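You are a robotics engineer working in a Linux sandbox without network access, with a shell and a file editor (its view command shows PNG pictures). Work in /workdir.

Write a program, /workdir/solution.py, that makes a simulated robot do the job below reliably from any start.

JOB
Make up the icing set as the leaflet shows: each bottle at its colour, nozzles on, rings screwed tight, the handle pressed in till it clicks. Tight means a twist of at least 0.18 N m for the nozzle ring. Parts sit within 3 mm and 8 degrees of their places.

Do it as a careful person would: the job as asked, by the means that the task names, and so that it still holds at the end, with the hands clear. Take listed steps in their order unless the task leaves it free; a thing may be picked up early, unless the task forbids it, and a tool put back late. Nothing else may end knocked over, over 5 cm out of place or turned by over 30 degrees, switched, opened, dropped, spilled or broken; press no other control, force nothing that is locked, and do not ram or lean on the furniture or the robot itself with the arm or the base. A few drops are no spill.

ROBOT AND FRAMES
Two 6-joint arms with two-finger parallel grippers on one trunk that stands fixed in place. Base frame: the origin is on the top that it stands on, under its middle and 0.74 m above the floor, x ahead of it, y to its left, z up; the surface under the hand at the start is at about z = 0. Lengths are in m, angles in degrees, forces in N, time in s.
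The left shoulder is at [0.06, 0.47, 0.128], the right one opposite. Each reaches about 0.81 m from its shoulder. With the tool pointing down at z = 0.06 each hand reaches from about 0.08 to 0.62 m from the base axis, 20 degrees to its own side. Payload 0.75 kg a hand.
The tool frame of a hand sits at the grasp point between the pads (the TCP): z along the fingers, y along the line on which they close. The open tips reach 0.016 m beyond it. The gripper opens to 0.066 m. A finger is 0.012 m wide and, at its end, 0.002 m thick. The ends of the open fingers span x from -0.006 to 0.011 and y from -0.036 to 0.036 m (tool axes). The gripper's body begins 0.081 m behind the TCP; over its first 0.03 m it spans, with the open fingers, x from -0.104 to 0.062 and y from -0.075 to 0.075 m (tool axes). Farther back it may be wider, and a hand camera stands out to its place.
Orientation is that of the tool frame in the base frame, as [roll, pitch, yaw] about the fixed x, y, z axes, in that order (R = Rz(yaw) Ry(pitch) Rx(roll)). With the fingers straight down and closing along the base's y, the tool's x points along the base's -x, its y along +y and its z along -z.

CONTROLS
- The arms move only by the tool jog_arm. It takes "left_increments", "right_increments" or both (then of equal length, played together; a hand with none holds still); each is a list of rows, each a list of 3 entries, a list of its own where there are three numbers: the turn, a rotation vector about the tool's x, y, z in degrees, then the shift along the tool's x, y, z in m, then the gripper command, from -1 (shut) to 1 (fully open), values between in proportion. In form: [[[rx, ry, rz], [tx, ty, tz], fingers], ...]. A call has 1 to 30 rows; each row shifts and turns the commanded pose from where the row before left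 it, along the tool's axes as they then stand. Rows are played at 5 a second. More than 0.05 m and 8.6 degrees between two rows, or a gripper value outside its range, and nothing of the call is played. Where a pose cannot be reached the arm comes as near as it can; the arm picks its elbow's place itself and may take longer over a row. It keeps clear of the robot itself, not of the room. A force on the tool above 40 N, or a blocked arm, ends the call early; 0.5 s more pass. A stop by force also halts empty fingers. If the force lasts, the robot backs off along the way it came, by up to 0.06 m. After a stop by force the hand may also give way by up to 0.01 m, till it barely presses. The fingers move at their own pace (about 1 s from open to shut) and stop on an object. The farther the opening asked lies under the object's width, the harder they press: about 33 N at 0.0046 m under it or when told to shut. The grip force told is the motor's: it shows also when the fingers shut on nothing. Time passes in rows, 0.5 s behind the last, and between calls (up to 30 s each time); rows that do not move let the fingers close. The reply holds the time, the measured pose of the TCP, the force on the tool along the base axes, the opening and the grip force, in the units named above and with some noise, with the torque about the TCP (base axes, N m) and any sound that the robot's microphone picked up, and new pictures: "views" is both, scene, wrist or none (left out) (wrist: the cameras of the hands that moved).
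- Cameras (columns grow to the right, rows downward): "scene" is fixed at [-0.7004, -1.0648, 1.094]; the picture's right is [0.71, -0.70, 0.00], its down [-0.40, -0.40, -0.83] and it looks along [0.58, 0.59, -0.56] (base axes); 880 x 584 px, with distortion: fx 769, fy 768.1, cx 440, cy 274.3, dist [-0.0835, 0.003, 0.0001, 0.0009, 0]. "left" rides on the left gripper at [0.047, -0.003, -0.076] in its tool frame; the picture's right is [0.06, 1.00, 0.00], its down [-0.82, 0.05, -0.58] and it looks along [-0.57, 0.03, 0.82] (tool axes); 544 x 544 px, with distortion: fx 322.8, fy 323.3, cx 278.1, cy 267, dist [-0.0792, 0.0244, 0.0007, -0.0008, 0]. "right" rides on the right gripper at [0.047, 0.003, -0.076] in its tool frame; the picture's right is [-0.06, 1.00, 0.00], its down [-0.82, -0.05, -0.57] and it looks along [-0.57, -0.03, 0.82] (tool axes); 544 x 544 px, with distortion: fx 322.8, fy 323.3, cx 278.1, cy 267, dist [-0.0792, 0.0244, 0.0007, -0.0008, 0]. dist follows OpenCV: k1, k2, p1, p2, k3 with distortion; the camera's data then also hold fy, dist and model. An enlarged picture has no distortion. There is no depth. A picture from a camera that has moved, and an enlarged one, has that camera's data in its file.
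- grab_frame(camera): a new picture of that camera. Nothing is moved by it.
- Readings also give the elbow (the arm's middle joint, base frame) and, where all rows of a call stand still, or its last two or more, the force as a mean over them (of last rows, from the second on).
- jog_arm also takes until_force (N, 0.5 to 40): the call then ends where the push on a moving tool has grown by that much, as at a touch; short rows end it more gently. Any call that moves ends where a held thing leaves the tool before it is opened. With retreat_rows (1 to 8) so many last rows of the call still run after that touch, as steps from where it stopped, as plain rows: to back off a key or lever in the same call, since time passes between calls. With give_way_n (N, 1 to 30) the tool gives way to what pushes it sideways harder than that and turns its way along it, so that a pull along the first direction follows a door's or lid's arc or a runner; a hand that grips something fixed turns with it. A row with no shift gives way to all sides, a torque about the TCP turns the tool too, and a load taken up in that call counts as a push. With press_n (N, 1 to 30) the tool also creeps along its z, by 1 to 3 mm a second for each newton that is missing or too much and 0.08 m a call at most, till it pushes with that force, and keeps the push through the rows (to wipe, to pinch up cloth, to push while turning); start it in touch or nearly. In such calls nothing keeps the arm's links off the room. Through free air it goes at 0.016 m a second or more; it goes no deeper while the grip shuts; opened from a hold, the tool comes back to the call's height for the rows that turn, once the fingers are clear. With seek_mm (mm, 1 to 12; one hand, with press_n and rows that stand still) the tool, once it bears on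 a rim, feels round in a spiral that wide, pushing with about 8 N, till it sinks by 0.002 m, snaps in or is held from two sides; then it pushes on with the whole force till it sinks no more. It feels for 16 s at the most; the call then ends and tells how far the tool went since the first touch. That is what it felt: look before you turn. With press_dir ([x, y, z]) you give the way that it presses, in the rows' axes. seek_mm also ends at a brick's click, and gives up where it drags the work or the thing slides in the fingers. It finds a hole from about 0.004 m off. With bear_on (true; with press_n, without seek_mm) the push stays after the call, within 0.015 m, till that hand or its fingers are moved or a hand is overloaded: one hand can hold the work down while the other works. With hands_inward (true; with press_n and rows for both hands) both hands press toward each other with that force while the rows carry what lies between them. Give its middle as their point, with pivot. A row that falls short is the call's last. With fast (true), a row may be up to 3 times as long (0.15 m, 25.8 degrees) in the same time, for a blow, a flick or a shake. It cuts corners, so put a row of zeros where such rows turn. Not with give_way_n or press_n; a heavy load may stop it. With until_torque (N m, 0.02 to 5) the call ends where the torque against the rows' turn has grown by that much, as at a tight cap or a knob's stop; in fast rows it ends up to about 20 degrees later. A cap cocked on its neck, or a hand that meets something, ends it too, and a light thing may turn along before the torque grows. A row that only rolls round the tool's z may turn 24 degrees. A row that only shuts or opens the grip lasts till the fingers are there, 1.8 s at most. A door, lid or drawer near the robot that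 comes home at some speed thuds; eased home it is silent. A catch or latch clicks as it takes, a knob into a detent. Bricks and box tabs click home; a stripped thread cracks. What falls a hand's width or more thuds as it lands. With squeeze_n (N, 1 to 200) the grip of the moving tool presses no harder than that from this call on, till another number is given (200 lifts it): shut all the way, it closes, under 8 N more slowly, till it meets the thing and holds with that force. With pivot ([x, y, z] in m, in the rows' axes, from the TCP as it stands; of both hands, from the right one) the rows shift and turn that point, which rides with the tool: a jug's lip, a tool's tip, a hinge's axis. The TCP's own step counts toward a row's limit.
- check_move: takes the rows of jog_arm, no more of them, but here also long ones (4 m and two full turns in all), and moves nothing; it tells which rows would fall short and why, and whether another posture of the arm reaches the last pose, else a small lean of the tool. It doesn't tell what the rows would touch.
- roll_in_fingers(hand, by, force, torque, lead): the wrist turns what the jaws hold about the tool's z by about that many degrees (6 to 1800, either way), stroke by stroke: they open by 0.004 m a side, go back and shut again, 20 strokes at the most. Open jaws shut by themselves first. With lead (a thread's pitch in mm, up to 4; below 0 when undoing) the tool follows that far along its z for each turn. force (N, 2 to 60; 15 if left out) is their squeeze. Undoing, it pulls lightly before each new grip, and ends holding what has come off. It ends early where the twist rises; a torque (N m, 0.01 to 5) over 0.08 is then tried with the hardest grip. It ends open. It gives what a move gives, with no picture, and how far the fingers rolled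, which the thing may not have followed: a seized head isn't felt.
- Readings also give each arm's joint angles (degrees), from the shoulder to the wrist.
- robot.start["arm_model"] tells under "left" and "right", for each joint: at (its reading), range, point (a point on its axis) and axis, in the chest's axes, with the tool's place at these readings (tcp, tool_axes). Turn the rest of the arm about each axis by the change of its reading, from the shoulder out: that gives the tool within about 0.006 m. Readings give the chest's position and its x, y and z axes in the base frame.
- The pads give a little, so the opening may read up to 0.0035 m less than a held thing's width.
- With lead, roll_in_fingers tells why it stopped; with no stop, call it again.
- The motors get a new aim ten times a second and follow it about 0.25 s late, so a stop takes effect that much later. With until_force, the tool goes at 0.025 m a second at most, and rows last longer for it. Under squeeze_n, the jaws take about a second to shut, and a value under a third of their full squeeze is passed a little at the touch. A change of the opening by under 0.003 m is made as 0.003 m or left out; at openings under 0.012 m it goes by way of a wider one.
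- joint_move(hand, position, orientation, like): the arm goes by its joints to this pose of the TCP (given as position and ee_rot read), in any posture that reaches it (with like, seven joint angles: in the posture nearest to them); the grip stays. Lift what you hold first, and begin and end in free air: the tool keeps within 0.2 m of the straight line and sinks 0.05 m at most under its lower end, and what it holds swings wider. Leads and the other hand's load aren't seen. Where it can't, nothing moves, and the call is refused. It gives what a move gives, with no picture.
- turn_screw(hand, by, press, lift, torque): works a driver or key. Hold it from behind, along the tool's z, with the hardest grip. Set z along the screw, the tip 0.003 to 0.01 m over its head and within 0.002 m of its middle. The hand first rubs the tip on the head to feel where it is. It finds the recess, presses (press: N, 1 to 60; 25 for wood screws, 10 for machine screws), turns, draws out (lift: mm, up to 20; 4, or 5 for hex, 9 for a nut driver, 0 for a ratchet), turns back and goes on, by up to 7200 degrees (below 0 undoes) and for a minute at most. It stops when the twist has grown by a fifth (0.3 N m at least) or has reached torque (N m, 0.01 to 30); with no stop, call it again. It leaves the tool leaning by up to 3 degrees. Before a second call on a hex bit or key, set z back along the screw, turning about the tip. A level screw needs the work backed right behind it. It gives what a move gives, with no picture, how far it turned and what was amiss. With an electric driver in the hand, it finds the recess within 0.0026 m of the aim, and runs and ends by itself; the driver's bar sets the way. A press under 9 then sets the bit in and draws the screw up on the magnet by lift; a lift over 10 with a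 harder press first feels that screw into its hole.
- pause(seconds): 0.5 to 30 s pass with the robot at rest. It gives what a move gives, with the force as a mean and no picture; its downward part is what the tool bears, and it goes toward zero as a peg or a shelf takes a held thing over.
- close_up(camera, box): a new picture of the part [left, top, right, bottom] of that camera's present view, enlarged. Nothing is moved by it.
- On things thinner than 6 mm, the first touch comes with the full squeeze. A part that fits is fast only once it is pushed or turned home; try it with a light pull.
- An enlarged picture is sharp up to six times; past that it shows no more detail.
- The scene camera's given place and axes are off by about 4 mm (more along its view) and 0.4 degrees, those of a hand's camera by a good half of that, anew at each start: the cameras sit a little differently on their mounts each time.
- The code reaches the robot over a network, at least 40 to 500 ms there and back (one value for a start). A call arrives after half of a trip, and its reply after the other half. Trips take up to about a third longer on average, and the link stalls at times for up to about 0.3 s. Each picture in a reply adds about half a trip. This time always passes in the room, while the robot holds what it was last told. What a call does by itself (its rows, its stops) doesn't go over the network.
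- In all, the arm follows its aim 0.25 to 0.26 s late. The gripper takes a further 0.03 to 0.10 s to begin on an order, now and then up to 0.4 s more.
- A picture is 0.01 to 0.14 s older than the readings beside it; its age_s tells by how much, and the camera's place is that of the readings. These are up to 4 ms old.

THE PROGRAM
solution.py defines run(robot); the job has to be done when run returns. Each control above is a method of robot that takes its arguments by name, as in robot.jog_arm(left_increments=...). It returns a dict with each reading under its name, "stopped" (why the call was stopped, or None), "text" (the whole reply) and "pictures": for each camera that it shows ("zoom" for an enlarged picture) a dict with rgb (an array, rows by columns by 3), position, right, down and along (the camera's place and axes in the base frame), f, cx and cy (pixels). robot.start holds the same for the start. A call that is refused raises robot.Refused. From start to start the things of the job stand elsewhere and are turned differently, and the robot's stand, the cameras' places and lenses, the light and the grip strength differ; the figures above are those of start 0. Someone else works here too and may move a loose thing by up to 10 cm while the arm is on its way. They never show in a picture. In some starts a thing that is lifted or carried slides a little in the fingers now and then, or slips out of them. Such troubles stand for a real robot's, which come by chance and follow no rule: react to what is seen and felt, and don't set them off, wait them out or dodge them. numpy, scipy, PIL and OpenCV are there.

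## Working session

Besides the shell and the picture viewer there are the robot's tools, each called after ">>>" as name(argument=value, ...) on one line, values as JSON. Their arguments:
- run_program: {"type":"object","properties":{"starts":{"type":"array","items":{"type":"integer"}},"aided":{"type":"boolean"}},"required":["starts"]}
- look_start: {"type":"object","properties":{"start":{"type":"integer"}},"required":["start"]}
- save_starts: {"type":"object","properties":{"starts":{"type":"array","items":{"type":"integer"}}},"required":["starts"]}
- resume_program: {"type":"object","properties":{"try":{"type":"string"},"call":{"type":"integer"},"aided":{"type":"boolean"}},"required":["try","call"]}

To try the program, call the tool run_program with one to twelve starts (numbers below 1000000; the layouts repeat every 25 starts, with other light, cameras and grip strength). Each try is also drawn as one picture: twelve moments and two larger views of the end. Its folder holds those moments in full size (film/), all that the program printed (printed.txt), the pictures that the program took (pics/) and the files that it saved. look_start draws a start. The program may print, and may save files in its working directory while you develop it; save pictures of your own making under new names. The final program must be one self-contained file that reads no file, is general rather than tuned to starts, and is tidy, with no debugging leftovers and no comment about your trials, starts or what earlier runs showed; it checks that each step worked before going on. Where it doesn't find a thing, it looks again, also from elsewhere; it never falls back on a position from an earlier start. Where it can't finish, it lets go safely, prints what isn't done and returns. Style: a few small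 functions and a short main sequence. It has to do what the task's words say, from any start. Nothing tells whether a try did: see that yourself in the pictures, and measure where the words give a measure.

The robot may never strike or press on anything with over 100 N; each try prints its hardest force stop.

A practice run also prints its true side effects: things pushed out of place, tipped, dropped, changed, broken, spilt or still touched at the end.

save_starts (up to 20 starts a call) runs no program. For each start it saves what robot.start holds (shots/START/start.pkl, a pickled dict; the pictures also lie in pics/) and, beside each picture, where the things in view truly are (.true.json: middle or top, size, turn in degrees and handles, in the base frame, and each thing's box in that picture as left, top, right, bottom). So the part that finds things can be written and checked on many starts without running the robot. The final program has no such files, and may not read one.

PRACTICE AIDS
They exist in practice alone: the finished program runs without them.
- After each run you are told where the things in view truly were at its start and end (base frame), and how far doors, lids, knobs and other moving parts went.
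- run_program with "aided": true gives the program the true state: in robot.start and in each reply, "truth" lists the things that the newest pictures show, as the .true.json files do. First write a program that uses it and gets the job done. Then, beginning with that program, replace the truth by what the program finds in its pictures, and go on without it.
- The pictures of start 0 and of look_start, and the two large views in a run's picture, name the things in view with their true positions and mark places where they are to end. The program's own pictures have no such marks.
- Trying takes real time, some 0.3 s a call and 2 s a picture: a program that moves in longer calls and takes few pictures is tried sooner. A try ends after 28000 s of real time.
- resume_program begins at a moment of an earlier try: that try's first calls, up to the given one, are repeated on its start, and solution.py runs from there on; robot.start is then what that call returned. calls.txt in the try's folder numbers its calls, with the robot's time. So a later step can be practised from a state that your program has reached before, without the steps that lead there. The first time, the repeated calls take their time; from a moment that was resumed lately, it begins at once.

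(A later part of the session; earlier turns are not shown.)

```bash
cd /workdir && cat src/a_geometry.py src/b_shapes.py src/c_view.py
```

```text
"""Make up the icing set: bottles, then nozzles, then rings, then the handle.

The arms calibrate themselves on the caddy. Every part is measured by fitting its outline to the hand
cameras' pictures: where it stands, how it sits in the fingers, and how it sits once it is let go.
"""
from collections import namedtuple
from contextlib import suppress
from itertools import groupby, product

import cv2
import numpy as np
from scipy.optimize import least_squares
from scipy.spatial.transform import Rotation
from scipy.special import softmax

inv, norm = np.linalg.inv, np.linalg.norm


class Trouble(Exception):
    """A step did not work out."""


class Stopped(Trouble):
    """A move ended early."""


# ---------------------------------------------------------------- poses (4 x 4 matrices, metres, degrees)

def shift(x=0.0, y=0.0, z=0.0):
    pose = np.eye(4)
    pose[:3, 3] = x, y, z
    return pose


def turn(x=0.0, y=0.0, z=0.0):
    pose = np.eye(4)
    pose[:3, :3] = cv2.Rodrigues(np.radians([x, y, z], dtype=float))[0]
    return pose


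def turn_of(pose):
    return np.degrees(Rotation.from_matrix(pose[:3, :3]).as_rotvec())


def step(six):
    return shift(*six[:3]) @ turn(*six[3:])


def nudged(pose, six):
    """The pose shifted, and turned about its own origin, along the base axes."""
    return shift(*pose[:3, 3]) @ step(six) @ shift(*-pose[:3, 3]) @ pose


def gap(pose, target):
    """The nudge that takes the pose to the target."""
    return np.r_[target[:3, 3] - pose[:3, 3], turn_of(target @ inv(pose))]


def apply(pose, points):
    return np.asarray(points) @ pose[:3, :3].T + pose[:3, 3]


def unit(vectors):
    return vectors / np.maximum(norm(vectors, axis=-1, keepdims=True), 1e-12)


def angle(a, b):
    return np.degrees(np.arccos(np.clip(a @ b, -1, 1)))


def bearing(vector):
    return np.degrees(np.arctan2(vector[1], vector[0]))


def downward(heading, lean=0.0):
    """Fingers down, with the camera looking toward the heading and the fingertips leaning that way."""
    return turn(z=heading) @ turn(y=180 - lean)


# ---------------------------------------------------------------- shapes (drawn in millimetres)

class Solid:
    """A convex body round the z axis, from (half width, height) pairs: round, or square with round corners."""

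    def __init__(self, profile, corner=None, spacing=0.002, half_length=None):
        around = (np.arange(32) + 0.5) * np.pi / 16
        out = np.c_[np.cos(around), np.sin(around)]
        rings = np.array([np.c_[np.sign(out) * [r, half_length or r] + (1.003 * out - np.sign(out)) * (corner or r),
                                np.full(32, z)] for r, z in profile]) / 1000
        along, up = np.roll(rings, -1, 1) - rings, np.diff(rings, axis=0)
        sides, cap = unit(np.cross(along[:-1], up)), np.tile([0, 0, 1.0], (1, 32, 1))
        faces = np.r_[-cap, sides, cap]
        self.corners, self.normals = rings.reshape(-1, 3), faces.reshape(-1, 3)[31:-31]
        self.offsets = (self.corners @ self.normals.T).max(0)
        edges = np.r_[np.c_[rings, along, faces[:-1], faces[1:]], np.c_[rings[:-1], up, sides, np.roll(sides, 1, 1)]]
        self.edges = np.array([np.r_[dot, edge[6:]] for edge in edges.reshape(-1, 12)
                               for dot in dots(edge[:3], edge[3:6], spacing)])
        self.sharp = (self.edges[:, 6:9] * self.edges[:, 9:]).sum(1) < 0.3

    def outline(self, eye):
        sight = eye - self.edges[:, :3]
        one, other = (sight * self.edges[:, 6:9]).sum(1) > 0, (sight * self.edges[:, 9:]).sum(1) > 0
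        return self.edges[(one != other) | (one & self.sharp), :6]

    def hides(self, points, eye):
        rate = (eye - points) @ self.normals.T + 1e-12
        crossing = (self.offsets - 0.0002 - points @ self.normals.T) / rate
        return np.where(rate < 0, crossing, 0).max(1, initial=0) < np.where(rate > 0, crossing, 1).min(1, initial=1)

    def distance(self, points):
        return (points @ self.normals.T - self.offsets).max(-1)


def dots(start, along, spacing):
    """Points on a line, each with the line's direction."""
    count = int(norm(along) / spacing + 0.8)
    return [np.r_[start + along * (i + 0.5) / count, unit(along)] for i in range(count)]


def circle(radius, z, count=32):
    around = np.arange(count) * 2 * np.pi / count
    c, s = np.cos(around), np.sin(around)
    return np.c_[c * radius / 1000, s * radius / 1000, np.full(count, z / 1000), -s, c, np.zeros(count)]


def rectangle(x, y, z, half_x, half_y, spacing=0.004):
    corners = np.array([[x + a * half_x, y + b * half_y, z] for a, b in QUADRANTS]) / 1000
    return np.vstack([dots(a, b - a, spacing) for a, b in zip(corners, np.roll(corners, -1, 0))])


class Shape:
    """A kind of thing: its solids, further edges that show on it, and facts about finding and handling it."""

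    def __init__(self, name, solids, marks=(), **facts):
        self.name, self.solids, self.drawn, self.marks = name, solids, solids, list(marks)
        self.corners = np.vstack([solid.corners for solid in solids])
        self.middle = np.array([0, 0, self.corners[:, 2].max() / 2])
        self.radius = norm(self.corners - self.middle, axis=1).max()
        vars(self).update(facts)


QUADRANTS = ((1, 1), (-1, 1), (-1, -1), (1, -1))
COLOURS = ("yellow", "green", "blue", "pink")
TAGS = np.array([[0.052 * a, 0.087 * b, 0.0403] for a, b in QUADRANTS])
POCKETS = [shift(0.052 * a, 0.052 * b, 0.012) for a, b in QUADRANTS]
ANY_WAY, SQUARELY = range(0, 360, 6), range(0, 90, 6)

Grip = namedtuple("Grip", "height width depth every force")

# A thing shows its cue at the height "spot" on its axis. Each rest is a way to lie: (tilt, spot's level, turns).
CADDY = Shape("caddy", [Solid([(98, 0), (98, 40)], 0.1, 0.1), Solid([(12, 40), (12, 62)])],
              [rectangle(0, 0, 40, 98, 98, 0.007)] + [rectangle(52 * a, 52 * b, 40, 24, 24) for a, b in QUADRANTS]
              + [rectangle(*1000 * tag, 20, 6) for tag in TAGS], drawn=[])
BOTTLE = Shape("bottle", [Solid([(20, 0), (23, 5.5), (23, 66), (15.4, 79)], 6.3),
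                          Solid([(12.9, 79), (12.9, 88), (12.2, 91)]), Solid([(6.5, 91), (6.5, 96.5), (5, 99)])],
               [circle(3.5, 99.2, 16)], spot=0.038, size=0.022, rests=[(0, 0.038, SQUARELY), (90, 0.023, ANY_WAY)],
               grip=Grip(0.058, 0.046, 0.008, 90, 20), seat=0, entry=0.028)
NOZZLE = Shape("nozzle", [Solid([(9, 1.2), (9, 11.7), (3.6, 32)])], [circle(11.6, 1.2, 48), circle(3, 32, 16)],
               cue="plain", spot=0.002, size=0.0098, rests=[(0, 0.002, [0]), (104.3, 0.011, ANY_WAY)],
               grip=Grip(0.0115, 0.018, 0.010, 15, 20), seat=0.091, entry=0.008)
RING = Shape("ring", [Solid([(18, 0), (18, 17.8)])], [circle(9.7, 17.8)],
             cue="plain", spot=0.009, size=0.014, rests=[(0, 0.009, [0]), (90, 0.018, ANY_WAY)],
             grip=Grip(0.011, 0.036, 0.009, 15, 20), seat=0.0855, entry=0.026)
HANDLE = Shape("handle", [Solid([(3.5, 0), (5, 2.4), (5, 110)]), Solid([(9, 20), (9, 28)]),
                          Solid([(6, 108.2), (15, 114.3), (15, 127.6), (9, 132)])],
               cue="plain", spot=0.121, size=0.012, rests=[(0, 0.129, [0]), (86.3, 0.0154, ANY_WAY)],
               grip=Grip(0.121, 0.030, 0.008, 15, 200), seat=0.0435, entry=0.019)
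BLOCK = Shape("block", [Solid([(28, 0), (28, 28)], 0.1, 0.003)], [circle(5.7, 28)],
              cue="dark", spot=0.028, size=0.004, rests=[(0, 0.028, SQUARELY)])
LEAFLET = Shape("leaflet", [Solid([(141, 0), (0.2, 265)], 0.1, 0.01, half_length=210)])
TRUNK = Shape("trunk", [Solid([(52, 0), (52, 95)]), Solid([(25, 95), (25, 500)], spacing=0.5)])
FOOT = Shape("arm's foot", [Solid([(106, 0), (106, 20)]), Solid([(70, 20), (60, 160)])])


class Thing:
    def __init__(self, shape, pose=None, colour=None):
        self.shape, self.pose, self.colour, self.fast = shape, pose, colour, False

    def __str__(self):
        return f"{self.colour} bottle" if self.shape is BOTTLE else self.shape.name

    @property
    def middle(self):
        return apply(self.pose, self.shape.middle)

    def hides(self, points, eye):
        hidden = norm(np.cross(unit(points - eye), self.middle - eye), axis=1) < self.shape.radius
        if hidden.any():
            local = apply(inv(self.pose), np.r_[[eye], points[hidden]])
            hidden[hidden] = np.any([solid.hides(local[1:], local[0]) for solid in self.shape.solids], 0)
        return hidden

    def distance(self, points):
        """How near the points come to the thing; above 0.03 it is only a lower limit."""
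        rough = norm(points - self.middle, axis=1) - self.shape.radius
        local = apply(inv(self.pose), points[rough < 0.03])
        return min(solid.distance(local).min(initial=0.03) for solid in self.shape.solids)


# ---------------------------------------------------------------- pictures

PALETTE = {"wood": (0.23, 0.4), "plain": (-0.03, 0.03), "yellow": (0.18, 1.25), "green": (-0.48, 0.68),
           "blue": (-0.38, -0.38), "pink": (0.45, -0.06)}


def sample(image, pixels):
    grid = np.clip(pixels, -9, 9999).astype(np.float32).reshape(len(pixels), -1, 2) if pixels.size else None
    values = np.zeros(0) if grid is None else cv2.remap(image, grid, None, cv2.INTER_LINEAR, borderMode=cv2.BORDER_REPLICATE)
    return values.reshape(pixels.shape[:-1] + image.shape[2:])


def blur(image, width):
    return cv2.GaussianBlur(np.float32(image), (0, 0), width)


def camera_pose(picture):
    axes = Rotation.from_matrix(np.transpose([picture["right"], picture["down"], picture["along"]]))
    return shift(*picture["position"]) @ turn(*axes.as_rotvec(degrees=True))


class View:
    """A picture, its camera's pose, and which of its pixels the fingers leave free."""

    def __init__(self, picture, pose):
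        self.pose = pose
        self.focal = np.array([picture["f"], picture.get("fy", picture["f"])])
        self.centre = np.array([picture["cx"], picture["cy"]])
        self.dist = np.array(picture.get("dist", np.zeros(5)), float)
        self.log = blur(np.log(picture["rgb"] + 20.0), 0.7)
        self.free = np.pad(np.ones(np.array(self.log.shape[:2]) - 6, np.uint8), 3)
        tone = np.log(blur(picture["rgb"], 1) + 8)
        hues = -np.diff(tone)
        casts = np.r_[(hues - PALETTE["wood"])[norm(hues - PALETTE["wood"], axis=-1) < 0.22], np.zeros((5000, 2))]
        unlike = np.float32([norm(hues - np.median(casts, 0) - hue, axis=-1) for hue in PALETTE.values()])
        self.cues = dict(zip(PALETTE, softmax(-(unlike / 0.24) ** 2, axis=0)))
        self.cues["dark"] = np.clip(3 * (blur(tone.mean(2), 8) - tone.mean(2)) - 0.3, 0, 1)

    def project(self, points, pose=None):
        local = apply(inv(self.pose if pose is None else pose), points)
        x, y = np.moveaxis(local[..., :2] / np.maximum(local[..., 2:], 0.003), -1, 0)
        k1, k2, p1, p2, k3 = self.dist
        r2 = np.minimum(x * x + y * y, 2)
        scale = 1 + r2 * (k1 + r2 * (k2 + r2 * k3)) + 2 * np.clip(p1 * y + p2 * x, -0.01, 0.01)
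        return np.stack([x * scale + p2 * r2, y * scale + p1 * r2], -1) * self.focal + self.centre

    def rays(self, pixels):
        flat = cv2.undistortPoints(((pixels - self.centre) / self.focal).reshape(-1, 1, 2), np.eye(3), self.dist)[:, 0]
        return unit(np.c_[flat, np.ones(len(flat))]) @ self.pose[:3, :3].T

    def blot(self, mask, points, rim=0):
        """Clear the mask where the convex body with these corners shows."""
        points = points[apply(inv(self.pose), points)[:, 2] > 0.003]
        if len(points) > 2:
            hull = cv2.convexHull(np.int32(np.clip(self.project(points), -9999, 9999).round()))
            cv2.fillConvexPoly(mask, hull, 0)
            cv2.polylines(mask, [hull], True, 0, 2 * rim + 1)

    def without(self, things):
        mask = self.free.copy()
        for thing in things:
            for solid in thing.shape.solids:
                self.blot(mask, apply(thing.pose, solid.corners), 2)
        return mask

    def outline(self, shape, pose, others=()):
        """The shape's visible edge points, their pixels and the edges' normals in the picture."""
        edges = np.vstack([solid.outline((inv(pose) @ self.pose)[:3, 3]) for solid in shape.drawn] + shape.marks)
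        edges = edges[sample(self.free, self.project(apply(pose, edges[:, :3]))) > 0]
        for thing in [Thing(shape, pose), *others]:
            edges = edges[~thing.hides(apply(pose, edges[:, :3]), self.pose[:3, 3])]
        pixels = self.project(apply(pose, edges[:, :3]))
        along = unit(self.project(apply(pose, edges[:, :3] + 1e-4 * edges[:, 3:])) - pixels)
        return edges[:, :3], pixels, np.c_[along[:, 1], -along[:, 0]]

    def nearest_edges(self, pixels, normals, reach):
        """How far along each normal the best edge lies, and how strong it is."""
        steps = np.arange(-reach - 1, reach + 1.1, 0.5)
        probes = pixels[:, None] + normals[:, None] * steps[:, None]
        profile = sample(self.log, probes)
        slope = norm(profile[:, 2:] - profile[:, :-2], axis=-1) * sample(self.free, probes)[:, 1:-1]
        before, here, after, steps = slope[:, :-2], slope[:, 1:-1], slope[:, 2:], steps[2:-2]
        peaks = here * (here > before) * (here >= after)
        best = np.arange(len(pixels)), ((np.minimum(peaks, 0.1) + 0.1 * peaks) * np.exp(-0.5 * (steps / reach) ** 2)).argmax(1)
        between = (after - before)[best] / np.maximum((2 * here - before - after)[best], 1e-6)
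        return steps[best[1]] + 0.25 * np.clip(between, -1, 1), peaks[best]

    def search(self, shape, poses, reach, others=()):
        """Slide each pose's outline over the picture; gives the pose that fits best, slid to where it does."""
        slopes = [cv2.Sobel(blur(self.log, 1.3), -1, a, 1 - a) * self.free[..., None] / 8 for a in (1, 0)]
        slides, best, best_score = np.mgrid[-reach:reach + 1:2, -reach:reach + 1:2].reshape(2, -1).T, poses[0], 0
        for pose in poses:
            points, pixels, normals = self.outline(shape, pose, others)
            few = slice(None, None, len(points) // 100 + 1)
            across = sum(sample(slopes[i], pixels[None, few] + slides[:, None]) * normals[few, i:i + 1] for i in (0, 1))
            scores = np.minimum(norm(across, axis=-1), 0.06).sum(1) / (len(points[few]) + 10)
            if scores.max() > best_score:
                was, now = self.rays(pixels.mean(0) + np.array([[0, 0], slides[scores.argmax()]]))
                drop = apply(pose, points)[:, 2].mean() - self.pose[2, 3]
                best, best_score = shift(*drop * (now / now[2] - was / was[2])) @ pose, scores.max()
        return best


def fit(views, shape, pose, slack, others=(), frame=None, reach=8):
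    """Fit the shape's outline to the pictures; slack is how far it may shift and turn in the frame.

    Gives its pose, and the share of the outline that then lies on edges."""
    frame = shift(*apply(pose, shape.middle)) if frame is None else frame
    local, change = inv(frame) @ pose, np.zeros(6)
    for span in (reach, reach, (reach + 2) // 2, 3, 2, 2):
        poses, rows = [frame @ step((change + bit) * slack) @ local for bit in np.eye(7, 6) * 1e-3], []
        for view in views:
            points, pixels, normals = view.outline(shape, poses[6], others)
            rates = [((view.project(apply(moved, points)) - pixels) * normals).sum(1) * 1e3 for moved in poses[:6]]
            rows.append(np.transpose([*view.nearest_edges(pixels, normals, span), *rates]))
        rows, more = np.vstack(rows), np.zeros(6)
        offsets, strength, rates = rows[:, 0], rows[:, 1], rows[:, 2:]
        for width in np.geomspace(span, span / 4, 6):
            weighted = rates.T * np.clip(strength / 0.06 - 0.3, 0, 1) / (1 + ((offsets - rates @ more) / width) ** 2) ** 2
            more = np.linalg.solve(weighted @ rates + np.eye(6), weighted @ offsets - change)
        change += more
    on_edge = (abs(offsets - rates @ more) < 1) & (strength > 0.025)
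    return frame @ step(change * slack) @ local, on_edge.sum() / max(len(on_edge), 40)
```

```bash
cd /workdir && cat src/d_arm.py src/e_finding.py
```

```text
# ---------------------------------------------------------------- arms

OPEN = 0.066
FINGER = np.array([[8, -1.5, 17.5], [-7.5, -1.5, 17.5], [-17, -1.5, -60], [8, 5, 17.5], [20, 45, -40], [20, 45, -60]]) / 1000
STRETCH, MOST_WRIST, SAG = 0.596, 121, 0.012
ERROR_SIZES = np.array([[0.8, 0.5, 0.5, 3, 3, 3],                      # joints
                        [0.005, 0.004, 0.004, 0.15, 0.15, 0.1],        # base
                        [0.002, 0.002, 0.003, 0.25, 0.25, 0.25]])      # camera


class Arm:
    """One arm. Poses given to it and read from it are true ones: its own errors are allowed for here."""

    def __init__(self, robot, side):
        self.robot, self.side, self.reply = robot, side, robot.start
        model = robot.start["arm_model"][side]
        joints = np.array([model["point"][1], model["point"][3], model["point"][5], model["tcp"]])
        self.shoulder = joints[0] + robot.start["chest position"]
        self.lengths = norm(np.diff(joints, axis=0), axis=1)
        self.sign = np.sign(self.shoulder[1])
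        self.mount = inv(self.reading) @ camera_pose(robot.start["pictures"][side])
        self.errors, self.rest = np.zeros((3, 6)), shift(0.28, 0.47 * self.sign, 0.3) @ downward(0)
        self.aim, self.goal, self.trim, self.opening = self.reading, self.reading, np.zeros(6), OPEN
        self.part, self.held, self.heard = None, None, ""

    @property
    def reading(self):
        roll, pitch, yaw = self.reply[self.side + "_ee_rot"]
        return shift(*self.reply[self.side + "_position"]) @ turn(z=yaw) @ turn(y=pitch) @ turn(x=roll)

    @property
    def pose(self):
        return self.corrected(self.reading, self.errors)

    @property
    def width(self):
        return self.reply[self.side + "_width"]

    def links(self, joints):
        """The poses of elbow, wrist and tool."""
        elbow = shift(*self.shoulder) @ turn(z=joints[0]) @ turn(y=joints[1]) @ shift(z=self.lengths[0])
        wrist = elbow @ turn(y=joints[2]) @ shift(z=self.lengths[1]) @ turn(z=joints[3])
        return elbow, wrist, wrist @ turn(y=joints[4]) @ turn(z=joints[5]) @ shift(z=self.lengths[2])

    def to_wrist(self, pose):
        return pose[:3, 3] - self.lengths[2] * pose[:3, 2] - self.shoulder

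    def joints(self, pose):
        wrist, (upper, fore, _) = self.to_wrist(pose), self.lengths
        bend = np.arccos(np.clip((wrist @ wrist - upper ** 2 - fore ** 2) / (2 * upper * fore), -1, 1))
        pitch = bearing([wrist[2], norm(wrist[:2])]) - bearing([upper + fore * np.cos(bend), fore * np.sin(bend)])
        hand = inv(turn(z=bearing(wrist)) @ turn(y=pitch + np.degrees(bend))) @ pose
        return np.array([bearing(wrist), pitch, np.degrees(bend), bearing(hand[:2, 2]),
                         bearing([hand[2, 2], norm(hand[:2, 2])]), bearing([-hand[2, 0], hand[2, 1]])])

    def corrected(self, pose, errors):
        """The pose with these errors added: the offsets of the joints and of the arm's base."""
        joints = self.joints(pose)
        base = nudged(shift(*self.shoulder), errors[1]) @ shift(*-self.shoulder)
        return base @ self.links(joints + errors[0])[2] @ inv(self.links(joints)[2]) @ pose

    def reading_for(self, pose):
        reading = self.corrected(pose, -self.errors)
        return nudged(reading, gap(self.corrected(reading, self.errors), pose))

    def camera(self, reading, errors):
        return self.corrected(reading, errors) @ self.mount @ step(errors[2])

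    def reaches(self, pose):
        reading = self.reading_for(pose)
        _, pitch, bend, roll, wrist, spin = self.joints(reading)
        return (norm(self.to_wrist(reading)) < STRETCH and pitch < 78 and bend < 158 and abs(roll) < 110
                and 15 < wrist < MOST_WRIST and abs(spin) < 168)

    def within_reach(self, pose, pivot=None):
        """The pose, tipped about the pivot toward the shoulder as far as is needed to reach it."""
        pivot = pose[:3, 3] if pivot is None else pivot
        tip = shift(*pivot) @ turn(*unit(np.cross(pivot - self.shoulder, [0, 0, 1]))) @ shift(*-pivot)
        for _ in range(80):
            reading = self.reading_for(pose)
            if norm(self.to_wrist(reading)) < STRETCH and self.joints(reading)[4] < MOST_WRIST:
                break
            pose = tip @ pose
        return pose

    def line(self, start, end, pace):
        """Poses along a straight line, turning the way that the joints allow."""
        first, last = self.joints(start), self.joints(end)
        count = int(max(norm(end[:3, 3] - start[:3, 3]) / pace, abs(last - first).max() / 7)) + 1
        poses = []
        for share in np.arange(1, count) / count:
            pose = self.links(first + (last - first) * share)[2]
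            pose[:3, 3] = start[:3, 3] + (end[:3, 3] - start[:3, 3]) * share
            poses.append(self.within_reach(pose))
        return poses + [end]

    def row(self, start, end):
        return [turn_of(inv(start) @ end).tolist(), (inv(start) @ end)[:3, 3].tolist(), 2 * self.opening / OPEN - 1]

    def allows(self, poses):
        """Whether the robot would take the tool through these poses without meeting itself."""
        aims = [self.aim] + [self.reading_for(pose) for pose in poses[::-(len(poses) // 30 + 1)][::-1]]
        return "short" not in self.robot.check_move(**{self.side + "_increments": list(map(self.row, aims, aims[1:]))})["text"]

    def play(self, poses, **options):
        """Take the tool through these poses."""
        aims = [self.aim]
        for pose in poses:
            whole = gap(aims[-1], nudged(self.reading_for(pose), self.trim))
            count = int(max(norm(whole[:3]) / 0.045, norm(whole[3:]) / 8.4)) + 1
            aims += [nudged(aims[-1], whole * (i + 1) / count) for i in range(count)]
        rows = list(map(self.row, aims, aims[1:]))
        self.aim, self.goal = aims[-1], poses[-1]
        for first in range(0, len(rows), 30):
            self.reply = self.robot.jog_arm(**{self.side + "_increments": rows[first:first + 30]}, **options)
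            self.heard += str(self.reply.get("heard", ""))
            if said(self.reply).count('|'): note("SAID", said(self.reply))
            if self.reply["stopped"] or "out of reach" in self.reply["text"]:
                self.aim, self.goal, self.trim = self.reading, self.pose, np.zeros(6)
                raise Stopped(self.reply["stopped"] or f"the {self.side} arm fell short")

    def move(self, target, pace=0.035):
        self.play(self.line(self.goal, target, pace) + [target])

    def rise(self, height):
        self.trim[2] = SAG
        self.move(self.within_reach(shift(z=height) @ self.goal), 0.015)

    def settle(self, target, point=(0, 0, 0), stages=(0.018, 0.008, 0.003)):
        """Come down to the target in stages, trimming away what the soft joints leave short at that point of the tool."""
        for count, height in enumerate((*stages, 0, 0, 0, 0)):
            self.trim += gap(self.pose, self.goal)
            self.trim[2] *= count > 0 or not stages
            self.move(shift(z=height) @ target, 0.012)
            miss = norm((apply(self.goal, point) - apply(self.pose, point)) * [1, 1, 0.6])
            note("   settle", height, (apply(self.goal, point) - apply(self.pose, point)) * 1000, gap(self.pose, self.goal)[3:])
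            if miss < 0.001 and not height:
                break
            if miss > 0.007 and count > 1:
                raise Trouble(f"something is in the {self.side} hand's way")

    def grip(self, opening, **options):
        self.opening = min(opening, OPEN)
        self.play([self.goal], **options)

    def twist(self):
        """The torque with which the wrist turns the tool clockwise."""
        replies = [self.reply, self.robot.pause(seconds=0.5)]
        return -np.mean([reply[self.side + "_torque"] for reply in replies], 0) @ self.reading[:3, 2]

    def look(self):
        picture = self.robot.grab_frame(camera=self.side)["pictures"][self.side]
        view = View(picture, np.eye(4))
        view.arm, view.reading = self, camera_pose(picture) @ inv(self.mount)
        view.pose = self.camera(view.reading, self.errors)
        for sign in (1, -1):
            finger = (FINGER + [0, self.width / 2, 0]) * [1, sign, 1]
            view.blot(view.free, apply(self.corrected(view.reading, self.errors), finger))
        return view

    def vantage(self, point, heading, lean, distance):
        """A pose from which the hand's camera sees the point clear of the fingers."""
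        pose = shift(*point) @ downward(heading, lean) @ shift(*np.array([0.26, 0, -0.97]) * distance - self.mount[:3, 3])
        return self.within_reach(pose, np.array(point))


# ---------------------------------------------------------------- finding things

TABLE = np.mgrid[-0.05:0.7:0.0025, -0.65:0.65:0.0025]
ANYHOW = np.array([0.02, 0.02, 0.02, 4, 4, 4])
RESTING = np.array([0.01, 0.01, 0.0007, 0.3, 0.3, 5])


def tag_guesses(view):
    """Poses of the caddy that would explain two small patches of colour in the picture."""
    patches = []
    for colour in COLOURS:
        _, _, sizes, middles = cv2.connectedComponentsWithStats((view.cues[colour] > 0.5) * view.free)
        for area, ray in zip(sizes[1:, 4], view.rays(middles)[1:]):
            distance = (TAGS[0, 2] - view.pose[2, 3]) / ray[2]
            size = area * distance ** 2 * (ray @ view.pose[:3, 2]) ** 3 / -ray[2] / view.focal.prod()
            if 0 < distance < 0.6 and 3e-4 < size < 7e-4:
                patches.append(view.pose[:3, 3] + distance * ray)
    return [shift(*one) @ turn(z=bearing(other - one) - bearing(tag - TAGS[0])) @ shift(*-TAGS[0])
            for one in patches for other in patches for tag in TAGS[1:]
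            if abs(norm(other - one) / norm(tag - TAGS[0]) - 1) < 0.12]


def find_caddy(views, seated):
    """The caddy's pose in the latest picture that shows it well."""
    for view in reversed(views):
        for guess in tag_guesses(view):
            others = [Thing(part.shape, guess @ seat) for part, seat in seated.items()]
            pose, quality = fit([view], CADDY, guess, ANYHOW, others)
            if quality > 0.85 and len(view.outline(CADDY, pose, others)[0]) > 150:
                return shift(*pose[:2, 3]) @ turn(z=bearing(pose[:, 0]))
    raise Trouble("the caddy is not to be seen")


def calibrate(arms, views, guess):
    """Work out the arms' errors, and the caddy's pose, from how the caddy shows in the pictures."""
    sightings = []
    for view in views:
        pose = view.search(CADDY, [guess @ turn(z=by) for by in range(-9, 10, 3)], 56)
        pose, quality = fit([view], CADDY, pose, ANYHOW)
        points, pixels, _ = view.outline(CADDY, pose)
        if quality > 0.8 and len(points) > 150:
            sightings.append((view, points[::len(points) // 12], pixels[::len(points) // 12]))

    def unpack(values):
        return (nudged(guess, [values[0] / 10, values[1] / 10, 0, 0, 0, 30 * values[2]]),
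                dict(zip(arms, values[3:].reshape(2, 3, 6) * ERROR_SIZES)))

    def misses(values):
        caddy, errors = unpack(values)
        return np.concatenate([3 * (view.project(apply(caddy, points), view.arm.camera(view.reading, errors[view.arm]))
                                    - pixels).ravel() for view, points, pixels in sightings] + [values])

    answer = least_squares(misses, np.zeros(39), xtol=1e-4, ftol=1e-4)
    note("calibration", len(sightings), answer.fun.std())
    if answer.fun.std() > 1.5 or any(sum(view.arm is arm for view, _, _ in sightings) < 5 for arm in arms):
        raise Trouble("the pictures of the caddy do not agree")
    caddy, errors = unpack(answer.x)
    for arm in arms:
        arm.errors = errors[arm]
    return caddy


def evidence(views, cue, level, known):
    """A map of the table: how well the pictures agree that the cue shows at that level."""
    points, votes, weights = np.dstack([*TABLE, np.full(TABLE.shape[1:], level)]), 0, 0.05
    for view in views:
        pixels = view.project(points)
        weight = sample(view.without(known), pixels) * unit(view.pose[:3, 3] - points)[..., 2] ** 6
        votes, weights = votes + weight * sample(view.cues[cue], pixels), weights + weight
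    return np.float32(votes / weights)


def clearest(views, shape, pose, known):
    """The views that show most of the shape, and from above."""
    return sorted(views, key=lambda view: len(view.outline(shape, pose, known)[0])
                  * unit(apply(pose, shape.middle) - view.pose[:3, 3])[2] ** 3)[:3]


def find_leaflet(views, known):
    """The leaflet's foot is a pale edge with bare table before it and at both its ends."""
    pale = evidence(views, "plain", 0.003, known) - evidence(views, "wood", 0.003, known)
    foot = np.zeros((185, 185), np.float32)
    foot[85:100] = -1
    foot[92:100, 8:-8] = 1
    turns = range(-40, 41, 2)
    scores = np.array([cv2.filter2D(pale, -1, cv2.warpAffine(foot, cv2.getRotationMatrix2D((92, 92), by, 1), foot.shape))
                       for by in turns])
    index, row, column = np.unravel_index(scores.argmax(), scores.shape)
    guess = shift(*TABLE[:, row, column]) @ turn(z=turns[index]) @ shift(LEAFLET.corners[:, 0].max())
    return fit(views, LEAFLET, guess, RESTING, known)


def spots(votes, radius):
    """The places on the map where a circle of that radius stands out from all round it, and by how much."""
    inner, outer = (np.uint8(abs(norm(np.mgrid[-24:25, -24:25], axis=0) - r) < 0.5) for r in (radius, 2.5 * radius))
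    votes = cv2.filter2D(votes, -1, inner / inner.sum()) - cv2.dilate(blur(votes, radius / 2), outer)
    peaks = (votes == cv2.dilate(votes, np.ones((13, 13)))) & (votes > 0.15)
    return sorted(zip(votes[peaks], *TABLE[:, peaks]), reverse=True)[:10]


def match(views, shape, poses, known):
    best = clearest(views, shape, poses[0], known)
    return fit(best, shape, best[0].search(shape, poses, 2 * round(400 * shape.size), known), RESTING, known, reach=4)


def find(views, shape, colour, count, known):
    """Up to so many things of this shape on the table, other than the known ones."""
    candidates, found = [], []
    for tilt, level, turns in shape.rests:
        for votes, x, y in spots(evidence(views, colour or shape.cue, level, known), shape.size / 0.0025):
            poses = [shift(x, y, level) @ turn(z=by) @ turn(y=tilt) @ shift(z=-shape.spot) for by in turns]
            pose, quality = match(views, shape, poses, known)
            candidates.append((quality + min(votes, 0.45), Thing(shape, pose, colour)))
    for score, thing in sorted(candidates, key=lambda candidate: -candidate[0]):
        if score > 0.7 and all(other.distance(thing.middle[None]) > 0.002 for other in known + found):
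            found.append(thing)
            thing.score = round(score, 2)
    note("find", shape.name, [t.score for t in found])
    return found[:count]
```

```bash
cd /workdir && cat src/f_planning.py src/g_bench.py
```

```text
# ---------------------------------------------------------------- choosing grasps and paths

def loft(front, back, spacing):
    """Points on a body that runs between two rectangles (z, x from, x to, y from, y to), in millimetres."""
    points = []
    for z, x0, x1, y0, y1 in np.linspace(front, back, (front[0] - back[0]) // spacing + 2):
        xs, ys = (np.linspace(a, b, int((b - a) / spacing) + 2) for a, b in ((x0, x1), (y0, y1)))
        points += [(x, y, z) for x in xs for y in ys if z == front[0] or x in (x0, x1) or y in (y0, y1)]
    return np.array(points) / 1000


FINGER_BODY = np.r_[loft((16, -6, 7, 0, 2), (-48, -27, 27, 0, 26), 8), loft((-48, -27, 27, 0, 26), (-73, -22, 22, 0, 26), 14)]
HAND_BODY = np.r_[loft((-70, -25, 25, -80, 80), (-106, -33, 33, -80, 80), 15),
                  loft((-68, 38, 66, -14, 14), (-98, 38, 66, -14, 14), 11),
                  loft((-92, -112, -60, -30, 30), (-145, -112, -30, -30, 30), 18),
                  loft((-106, -40, 35, -35, 35), (-235, -50, 50, -50, 50), 25)]
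LEANS = (0, 10, -10, 20, -20, 30, -30, 40, -40, 50, -50, 60, 70)
AMPLE = 0.01


def room(arm, pose, opening, things, load=np.zeros((0, 3))):
    """How much room the hand and its load have in that pose."""
    finger = FINGER_BODY + [0, opening / 2, 0]
    points = apply(pose, np.r_[finger, finger * [1, -1, 1], HAND_BODY, load])
    return min([points[:, 2].min() + 0.006] + [thing.distance(points) for thing in things])


def hold_for(grip, heading, lean):
    return shift(z=grip.height) @ downward(heading, lean) @ shift(z=-grip.depth)


def best_hold(arm, pose, grip, lean, things):
    """The roomiest way to hold a part in that pose, as (room, the tool's pose in the part's frame)."""
    best, opening = (-1, None), min(grip.width + 0.02, OPEN)
    for heading in range(0, 360, grip.every):
        hold = hold_for(grip, heading, lean)
        tool = pose @ hold
        merit = AMPLE if abs(tool[2, 1]) < 0.1 and tool[2, 2] < -0.3 else -1
        strain = 1e-5 * abs(arm.joints(tool)[5])
        for rise in (0, 0.05, 0.025, 0.09):
            if merit - strain > best[0]:
                above = shift(z=rise) @ tool
                above = arm.within_reach(above) if rise > 0.05 else above
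                merit = min(merit, room(arm, above, opening, things) if arm.reaches(above) else -1)
        if merit - strain > best[0]:
            best = merit - strain, hold
    return best


Plan = namedtuple("Plan", "merit arm lean hold")


def plan_move(arms, part, goal, things):
    """The arm and the hold with which the part can best be taken to the goal."""
    best, grip = Plan(0, None, 0, None), part.shape.grip
    for lean, arm in product(LEANS, arms):
        cost = 5e-5 * abs(lean) + 0.002 * norm(goal[:3, 3] - arm.shoulder)
        if AMPLE - cost > best.merit:
            merit, hold = best_hold(arm, part.pose, grip, lean, things)
            if merit - cost > best.merit:
                merit = min(merit, best_hold(arm, goal, grip, lean, things)[0])
            if merit - cost > best.merit and arm.allows(route(arm, part.pose @ hold, 0.2, 0.1)):
                best = Plan(merit - cost, arm, lean, hold)
    return best


def plan_stroke(arms, ring, things):
    """The arm that can turn the ring farthest in one stroke, and the tool's poses on it in the ring's frame."""
    strokes = []
    for lean, arm in product((0, 4, 10, 20, 30), sorted(arms, key=lambda arm: norm(arm.shoulder - ring.middle))):
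        holds = [hold_for(RING.grip, -heading, lean) for heading in range(0, 720, 8)]
        for free, run in groupby(holds, lambda hold: arm.reaches(shift(z=0.004) @ ring.pose @ hold)
                                 and room(arm, ring.pose @ hold, OPEN, things) > 0.006):
            strokes.append((arm, list(run) * int(free)))
        if max(len(holds) for _, holds in strokes) > 20:
            break
    return max(strokes, key=lambda stroke: len(stroke[1]))


def route(arm, target, height, inward):
    """Poses up to the height, across (bent toward the middle of the table) and down to the target."""
    up, over = (arm.within_reach(shift(z=max(height - pose[2, 3], 0)) @ pose) for pose in (arm.goal, target))
    line = arm.line(up, over, 0.03)
    via = line[len(line) // 2]
    via = arm.within_reach(shift(np.clip(0.28 - via[0, 3], -inward, inward)) @ via)
    corners = [arm.goal, up, via, over, target]
    return [pose for start, end in zip(corners, corners[1:]) for pose in arm.line(start, end, 0.03)]


def travel(arm, target, things):
    """Go to the target, as low as will keep the hand and what it holds clear of the things."""
    load = apply(arm.held, arm.part.shape.corners[::4]) if arm.part else np.zeros((0, 3))
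    enough = min(0.025, *(room(arm, pose, max(arm.opening, arm.width), things, load) - 0.002 for pose in (arm.goal, target)))
    best = -1, None
    for height, inward in product((0, 0.1, 0.13, 0.16, 0.19, 0.22, 0.26, 0.3, 0.34), (0, 0.1)):
        poses = route(arm, target, height, inward)
        least = min(room(arm, pose, max(arm.opening, arm.width), things, load) for pose in poses)
        if least > best[0] and arm.allows(poses):
            best = least, poses
        if best[0] >= enough:
            break
    note("  travel", best[0], enough, height, inward)
    if best[1] is None:
        raise Trouble(f"the {arm.side} arm finds no way")
    arm.trim = np.array([0, 0, SAG, 0, 0, 0])
    arm.play(best[1] + [target])


# ---------------------------------------------------------------- what is on the table

TABLE_VIEWS = ((0.47, 0.16, 0, 0), (0.27, 0.12, -20, -12), (0.1, 0.14, -90, -5), (0.14, 0.3, -130, -12),
               (0.27, 0.42, 0, -12), (0.45, 0.44, 0, -5))
CADDY_VIEWS = ((0, 20, 0.33), (70, 5, 0.3), (130, -20, 0.28), (0, -10, 0.28), (-60, 10, 0.3), (-120, -25, 0.29))
STOCK = [(BOTTLE, colour, 1) for colour in COLOURS] + [(RING, None, 4), (HANDLE, None, 1), (BLOCK, None, 1), (NOZZLE, None, 4)]


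class Bench:
    def __init__(self, robot):
        self.robot, self.arms = robot, [Arm(robot, side) for side in ("left", "right")]
        self.fixed = [Thing(TRUNK, np.eye(4))] + [Thing(FOOT, shift(*arm.shoulder[:2])) for arm in self.arms]
        self.caddy, self.loose, self.seated = Thing(CADDY), [], {}

    def things(self, *but):
        return [thing for thing in [self.caddy, *self.fixed, *self.loose, *self.seated] if thing not in but]

    def place_caddy(self, pose):
        self.caddy.pose = pose
        for part, seat in self.seated.items():
            part.pose = pose @ seat

    def check_caddy(self, view):
        """Bring the caddy's pose up to date, if enough of it shows in the picture."""
        others = self.things(self.caddy)
        pose, quality = fit([view], CADDY, self.caddy.pose, RESTING / 5, others)
        note(" caddy", quality, len(view.outline(CADDY, pose, others)[0]), gap(self.caddy.pose, pose) * MM)
        if len(view.outline(CADDY, pose, others)[0]) > 40:
            if quality < 0.55:
                raise Trouble("the caddy has been moved")
            self.place_caddy(pose)

    def make_way(self, worker=None):
        """Send all arms but the worker to rest."""
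        for arm in self.arms:
            if arm is not worker and not np.allclose(arm.goal, arm.rest):
                travel(arm, arm.rest, self.things())

    def tour(self, stops):
        """Each arm in turn takes pictures from its stops and goes back to rest."""
        views = []
        for arm in self.arms:
            for stop in stops(arm):
                arm.move(arm.vantage(*stop))
                views.append(arm.look())
            arm.move(arm.rest)
        return views

    def table_tour(self):
        return self.tour(lambda arm: [([x, y * arm.sign, 0], heading * arm.sign, lean, 0.38) for x, y, heading, lean in TABLE_VIEWS])

    def caddy_tour(self, pose, stops):
        middle = apply(pose, CADDY.middle)
        return self.tour(lambda arm: [(middle, bearing(middle - arm.shoulder) + heading * arm.sign, lean, distance)
                                      for heading, lean, distance in stops])

    def get_bearings(self):
        self.arms[1].move(self.arms[1].rest)
        views = self.table_tour()
        guess = find_caddy(views, {})
        views += self.caddy_tour(guess, CADDY_VIEWS)
        self.place_caddy(calibrate(self.arms, views, guess))
        for view in views:
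            view.pose = view.arm.camera(view.reading, view.arm.errors)
        tags = apply(self.caddy.pose, TAGS)
        self.pockets = {colour: POCKETS[np.argmax(sum(sample(view.cues[colour] * view.free, view.project(tags)) for view in views))]
                        for colour in COLOURS}
        self.fixed.append(Thing(LEAFLET, find_leaflet(views, self.things())[0]))
        self.take_stock(views)

    def survey(self):
        """Look over the whole table anew."""
        views = self.table_tour() + self.caddy_tour(self.caddy.pose, CADDY_VIEWS[::3])
        best = clearest(views, CADDY, self.caddy.pose, self.seated)
        pose, quality = fit(best, CADDY, self.caddy.pose, RESTING, self.seated)
        note("SURVEY caddy", quality, gap(self.caddy.pose, pose) * MM)
        if quality < 0.5:
            pose = find_caddy(views, self.seated)
            pose = pose @ turn(z=180 * (pose[:, 0] @ self.caddy.pose[:, 0] < 0))
        self.place_caddy(pose)
        for part in list(self.seated):
            others = [self.caddy] + [other for other in self.seated if other is not part]
            pose, quality = fit(clearest(views, part.shape, part.pose, others), part.shape, part.pose, IN_SEAT, others, reach=4)
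            note("  seat", part, quality, gap(part.pose, pose) * MM)
            if quality < 0.4 or not in_place(pose, part.pose):
                del self.seated[part]
        self.take_stock(views)

    def take_stock(self, views):
        self.loose = []
        for shape, colour, count in STOCK:
            count -= sum((part.shape, part.colour) == (shape, colour) for part in self.seated)
            self.loose += find(views, shape, colour, count, self.things()) if count else []
        for handle in self.parts(HANDLE):
            if handle.pose[2, 2] > 0.9:
                self.loose = [thing for thing in self.loose if thing.shape is not BLOCK]
                poses = [shift(*handle.pose[:2, 3]) @ turn(z=by) for by in SQUARELY]
                self.loose.append(Thing(BLOCK, match(views, BLOCK, poses, self.things())[0]))
        note("STOCK", [(str(t), (t.middle * 1000).round().tolist(), round(angle(t.pose[:3, 2], np.array([0, 0, 1])))) for t in self.loose])

    def parts(self, shape):
        return [thing for thing in self.loose if thing.shape is shape]

    def open_seats(self, shape):
        """The seats for parts of this shape that are still empty, each with the colour that belongs there."""
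        seats = [(None, np.eye(4))] if shape is HANDLE else self.pockets.items()
        return [(colour if shape is BOTTLE else None, seat @ shift(z=shape.seat)) for colour, seat in seats
                if not any(part.shape is shape and norm((taken - seat)[:2, 3]) < 0.02 for part, taken in self.seated.items())]


def in_place(pose, place):
    return norm(gap(pose, place)[:3]) < 0.003 and angle(pose[:3, 2], place[:3, 2]) < 6
```

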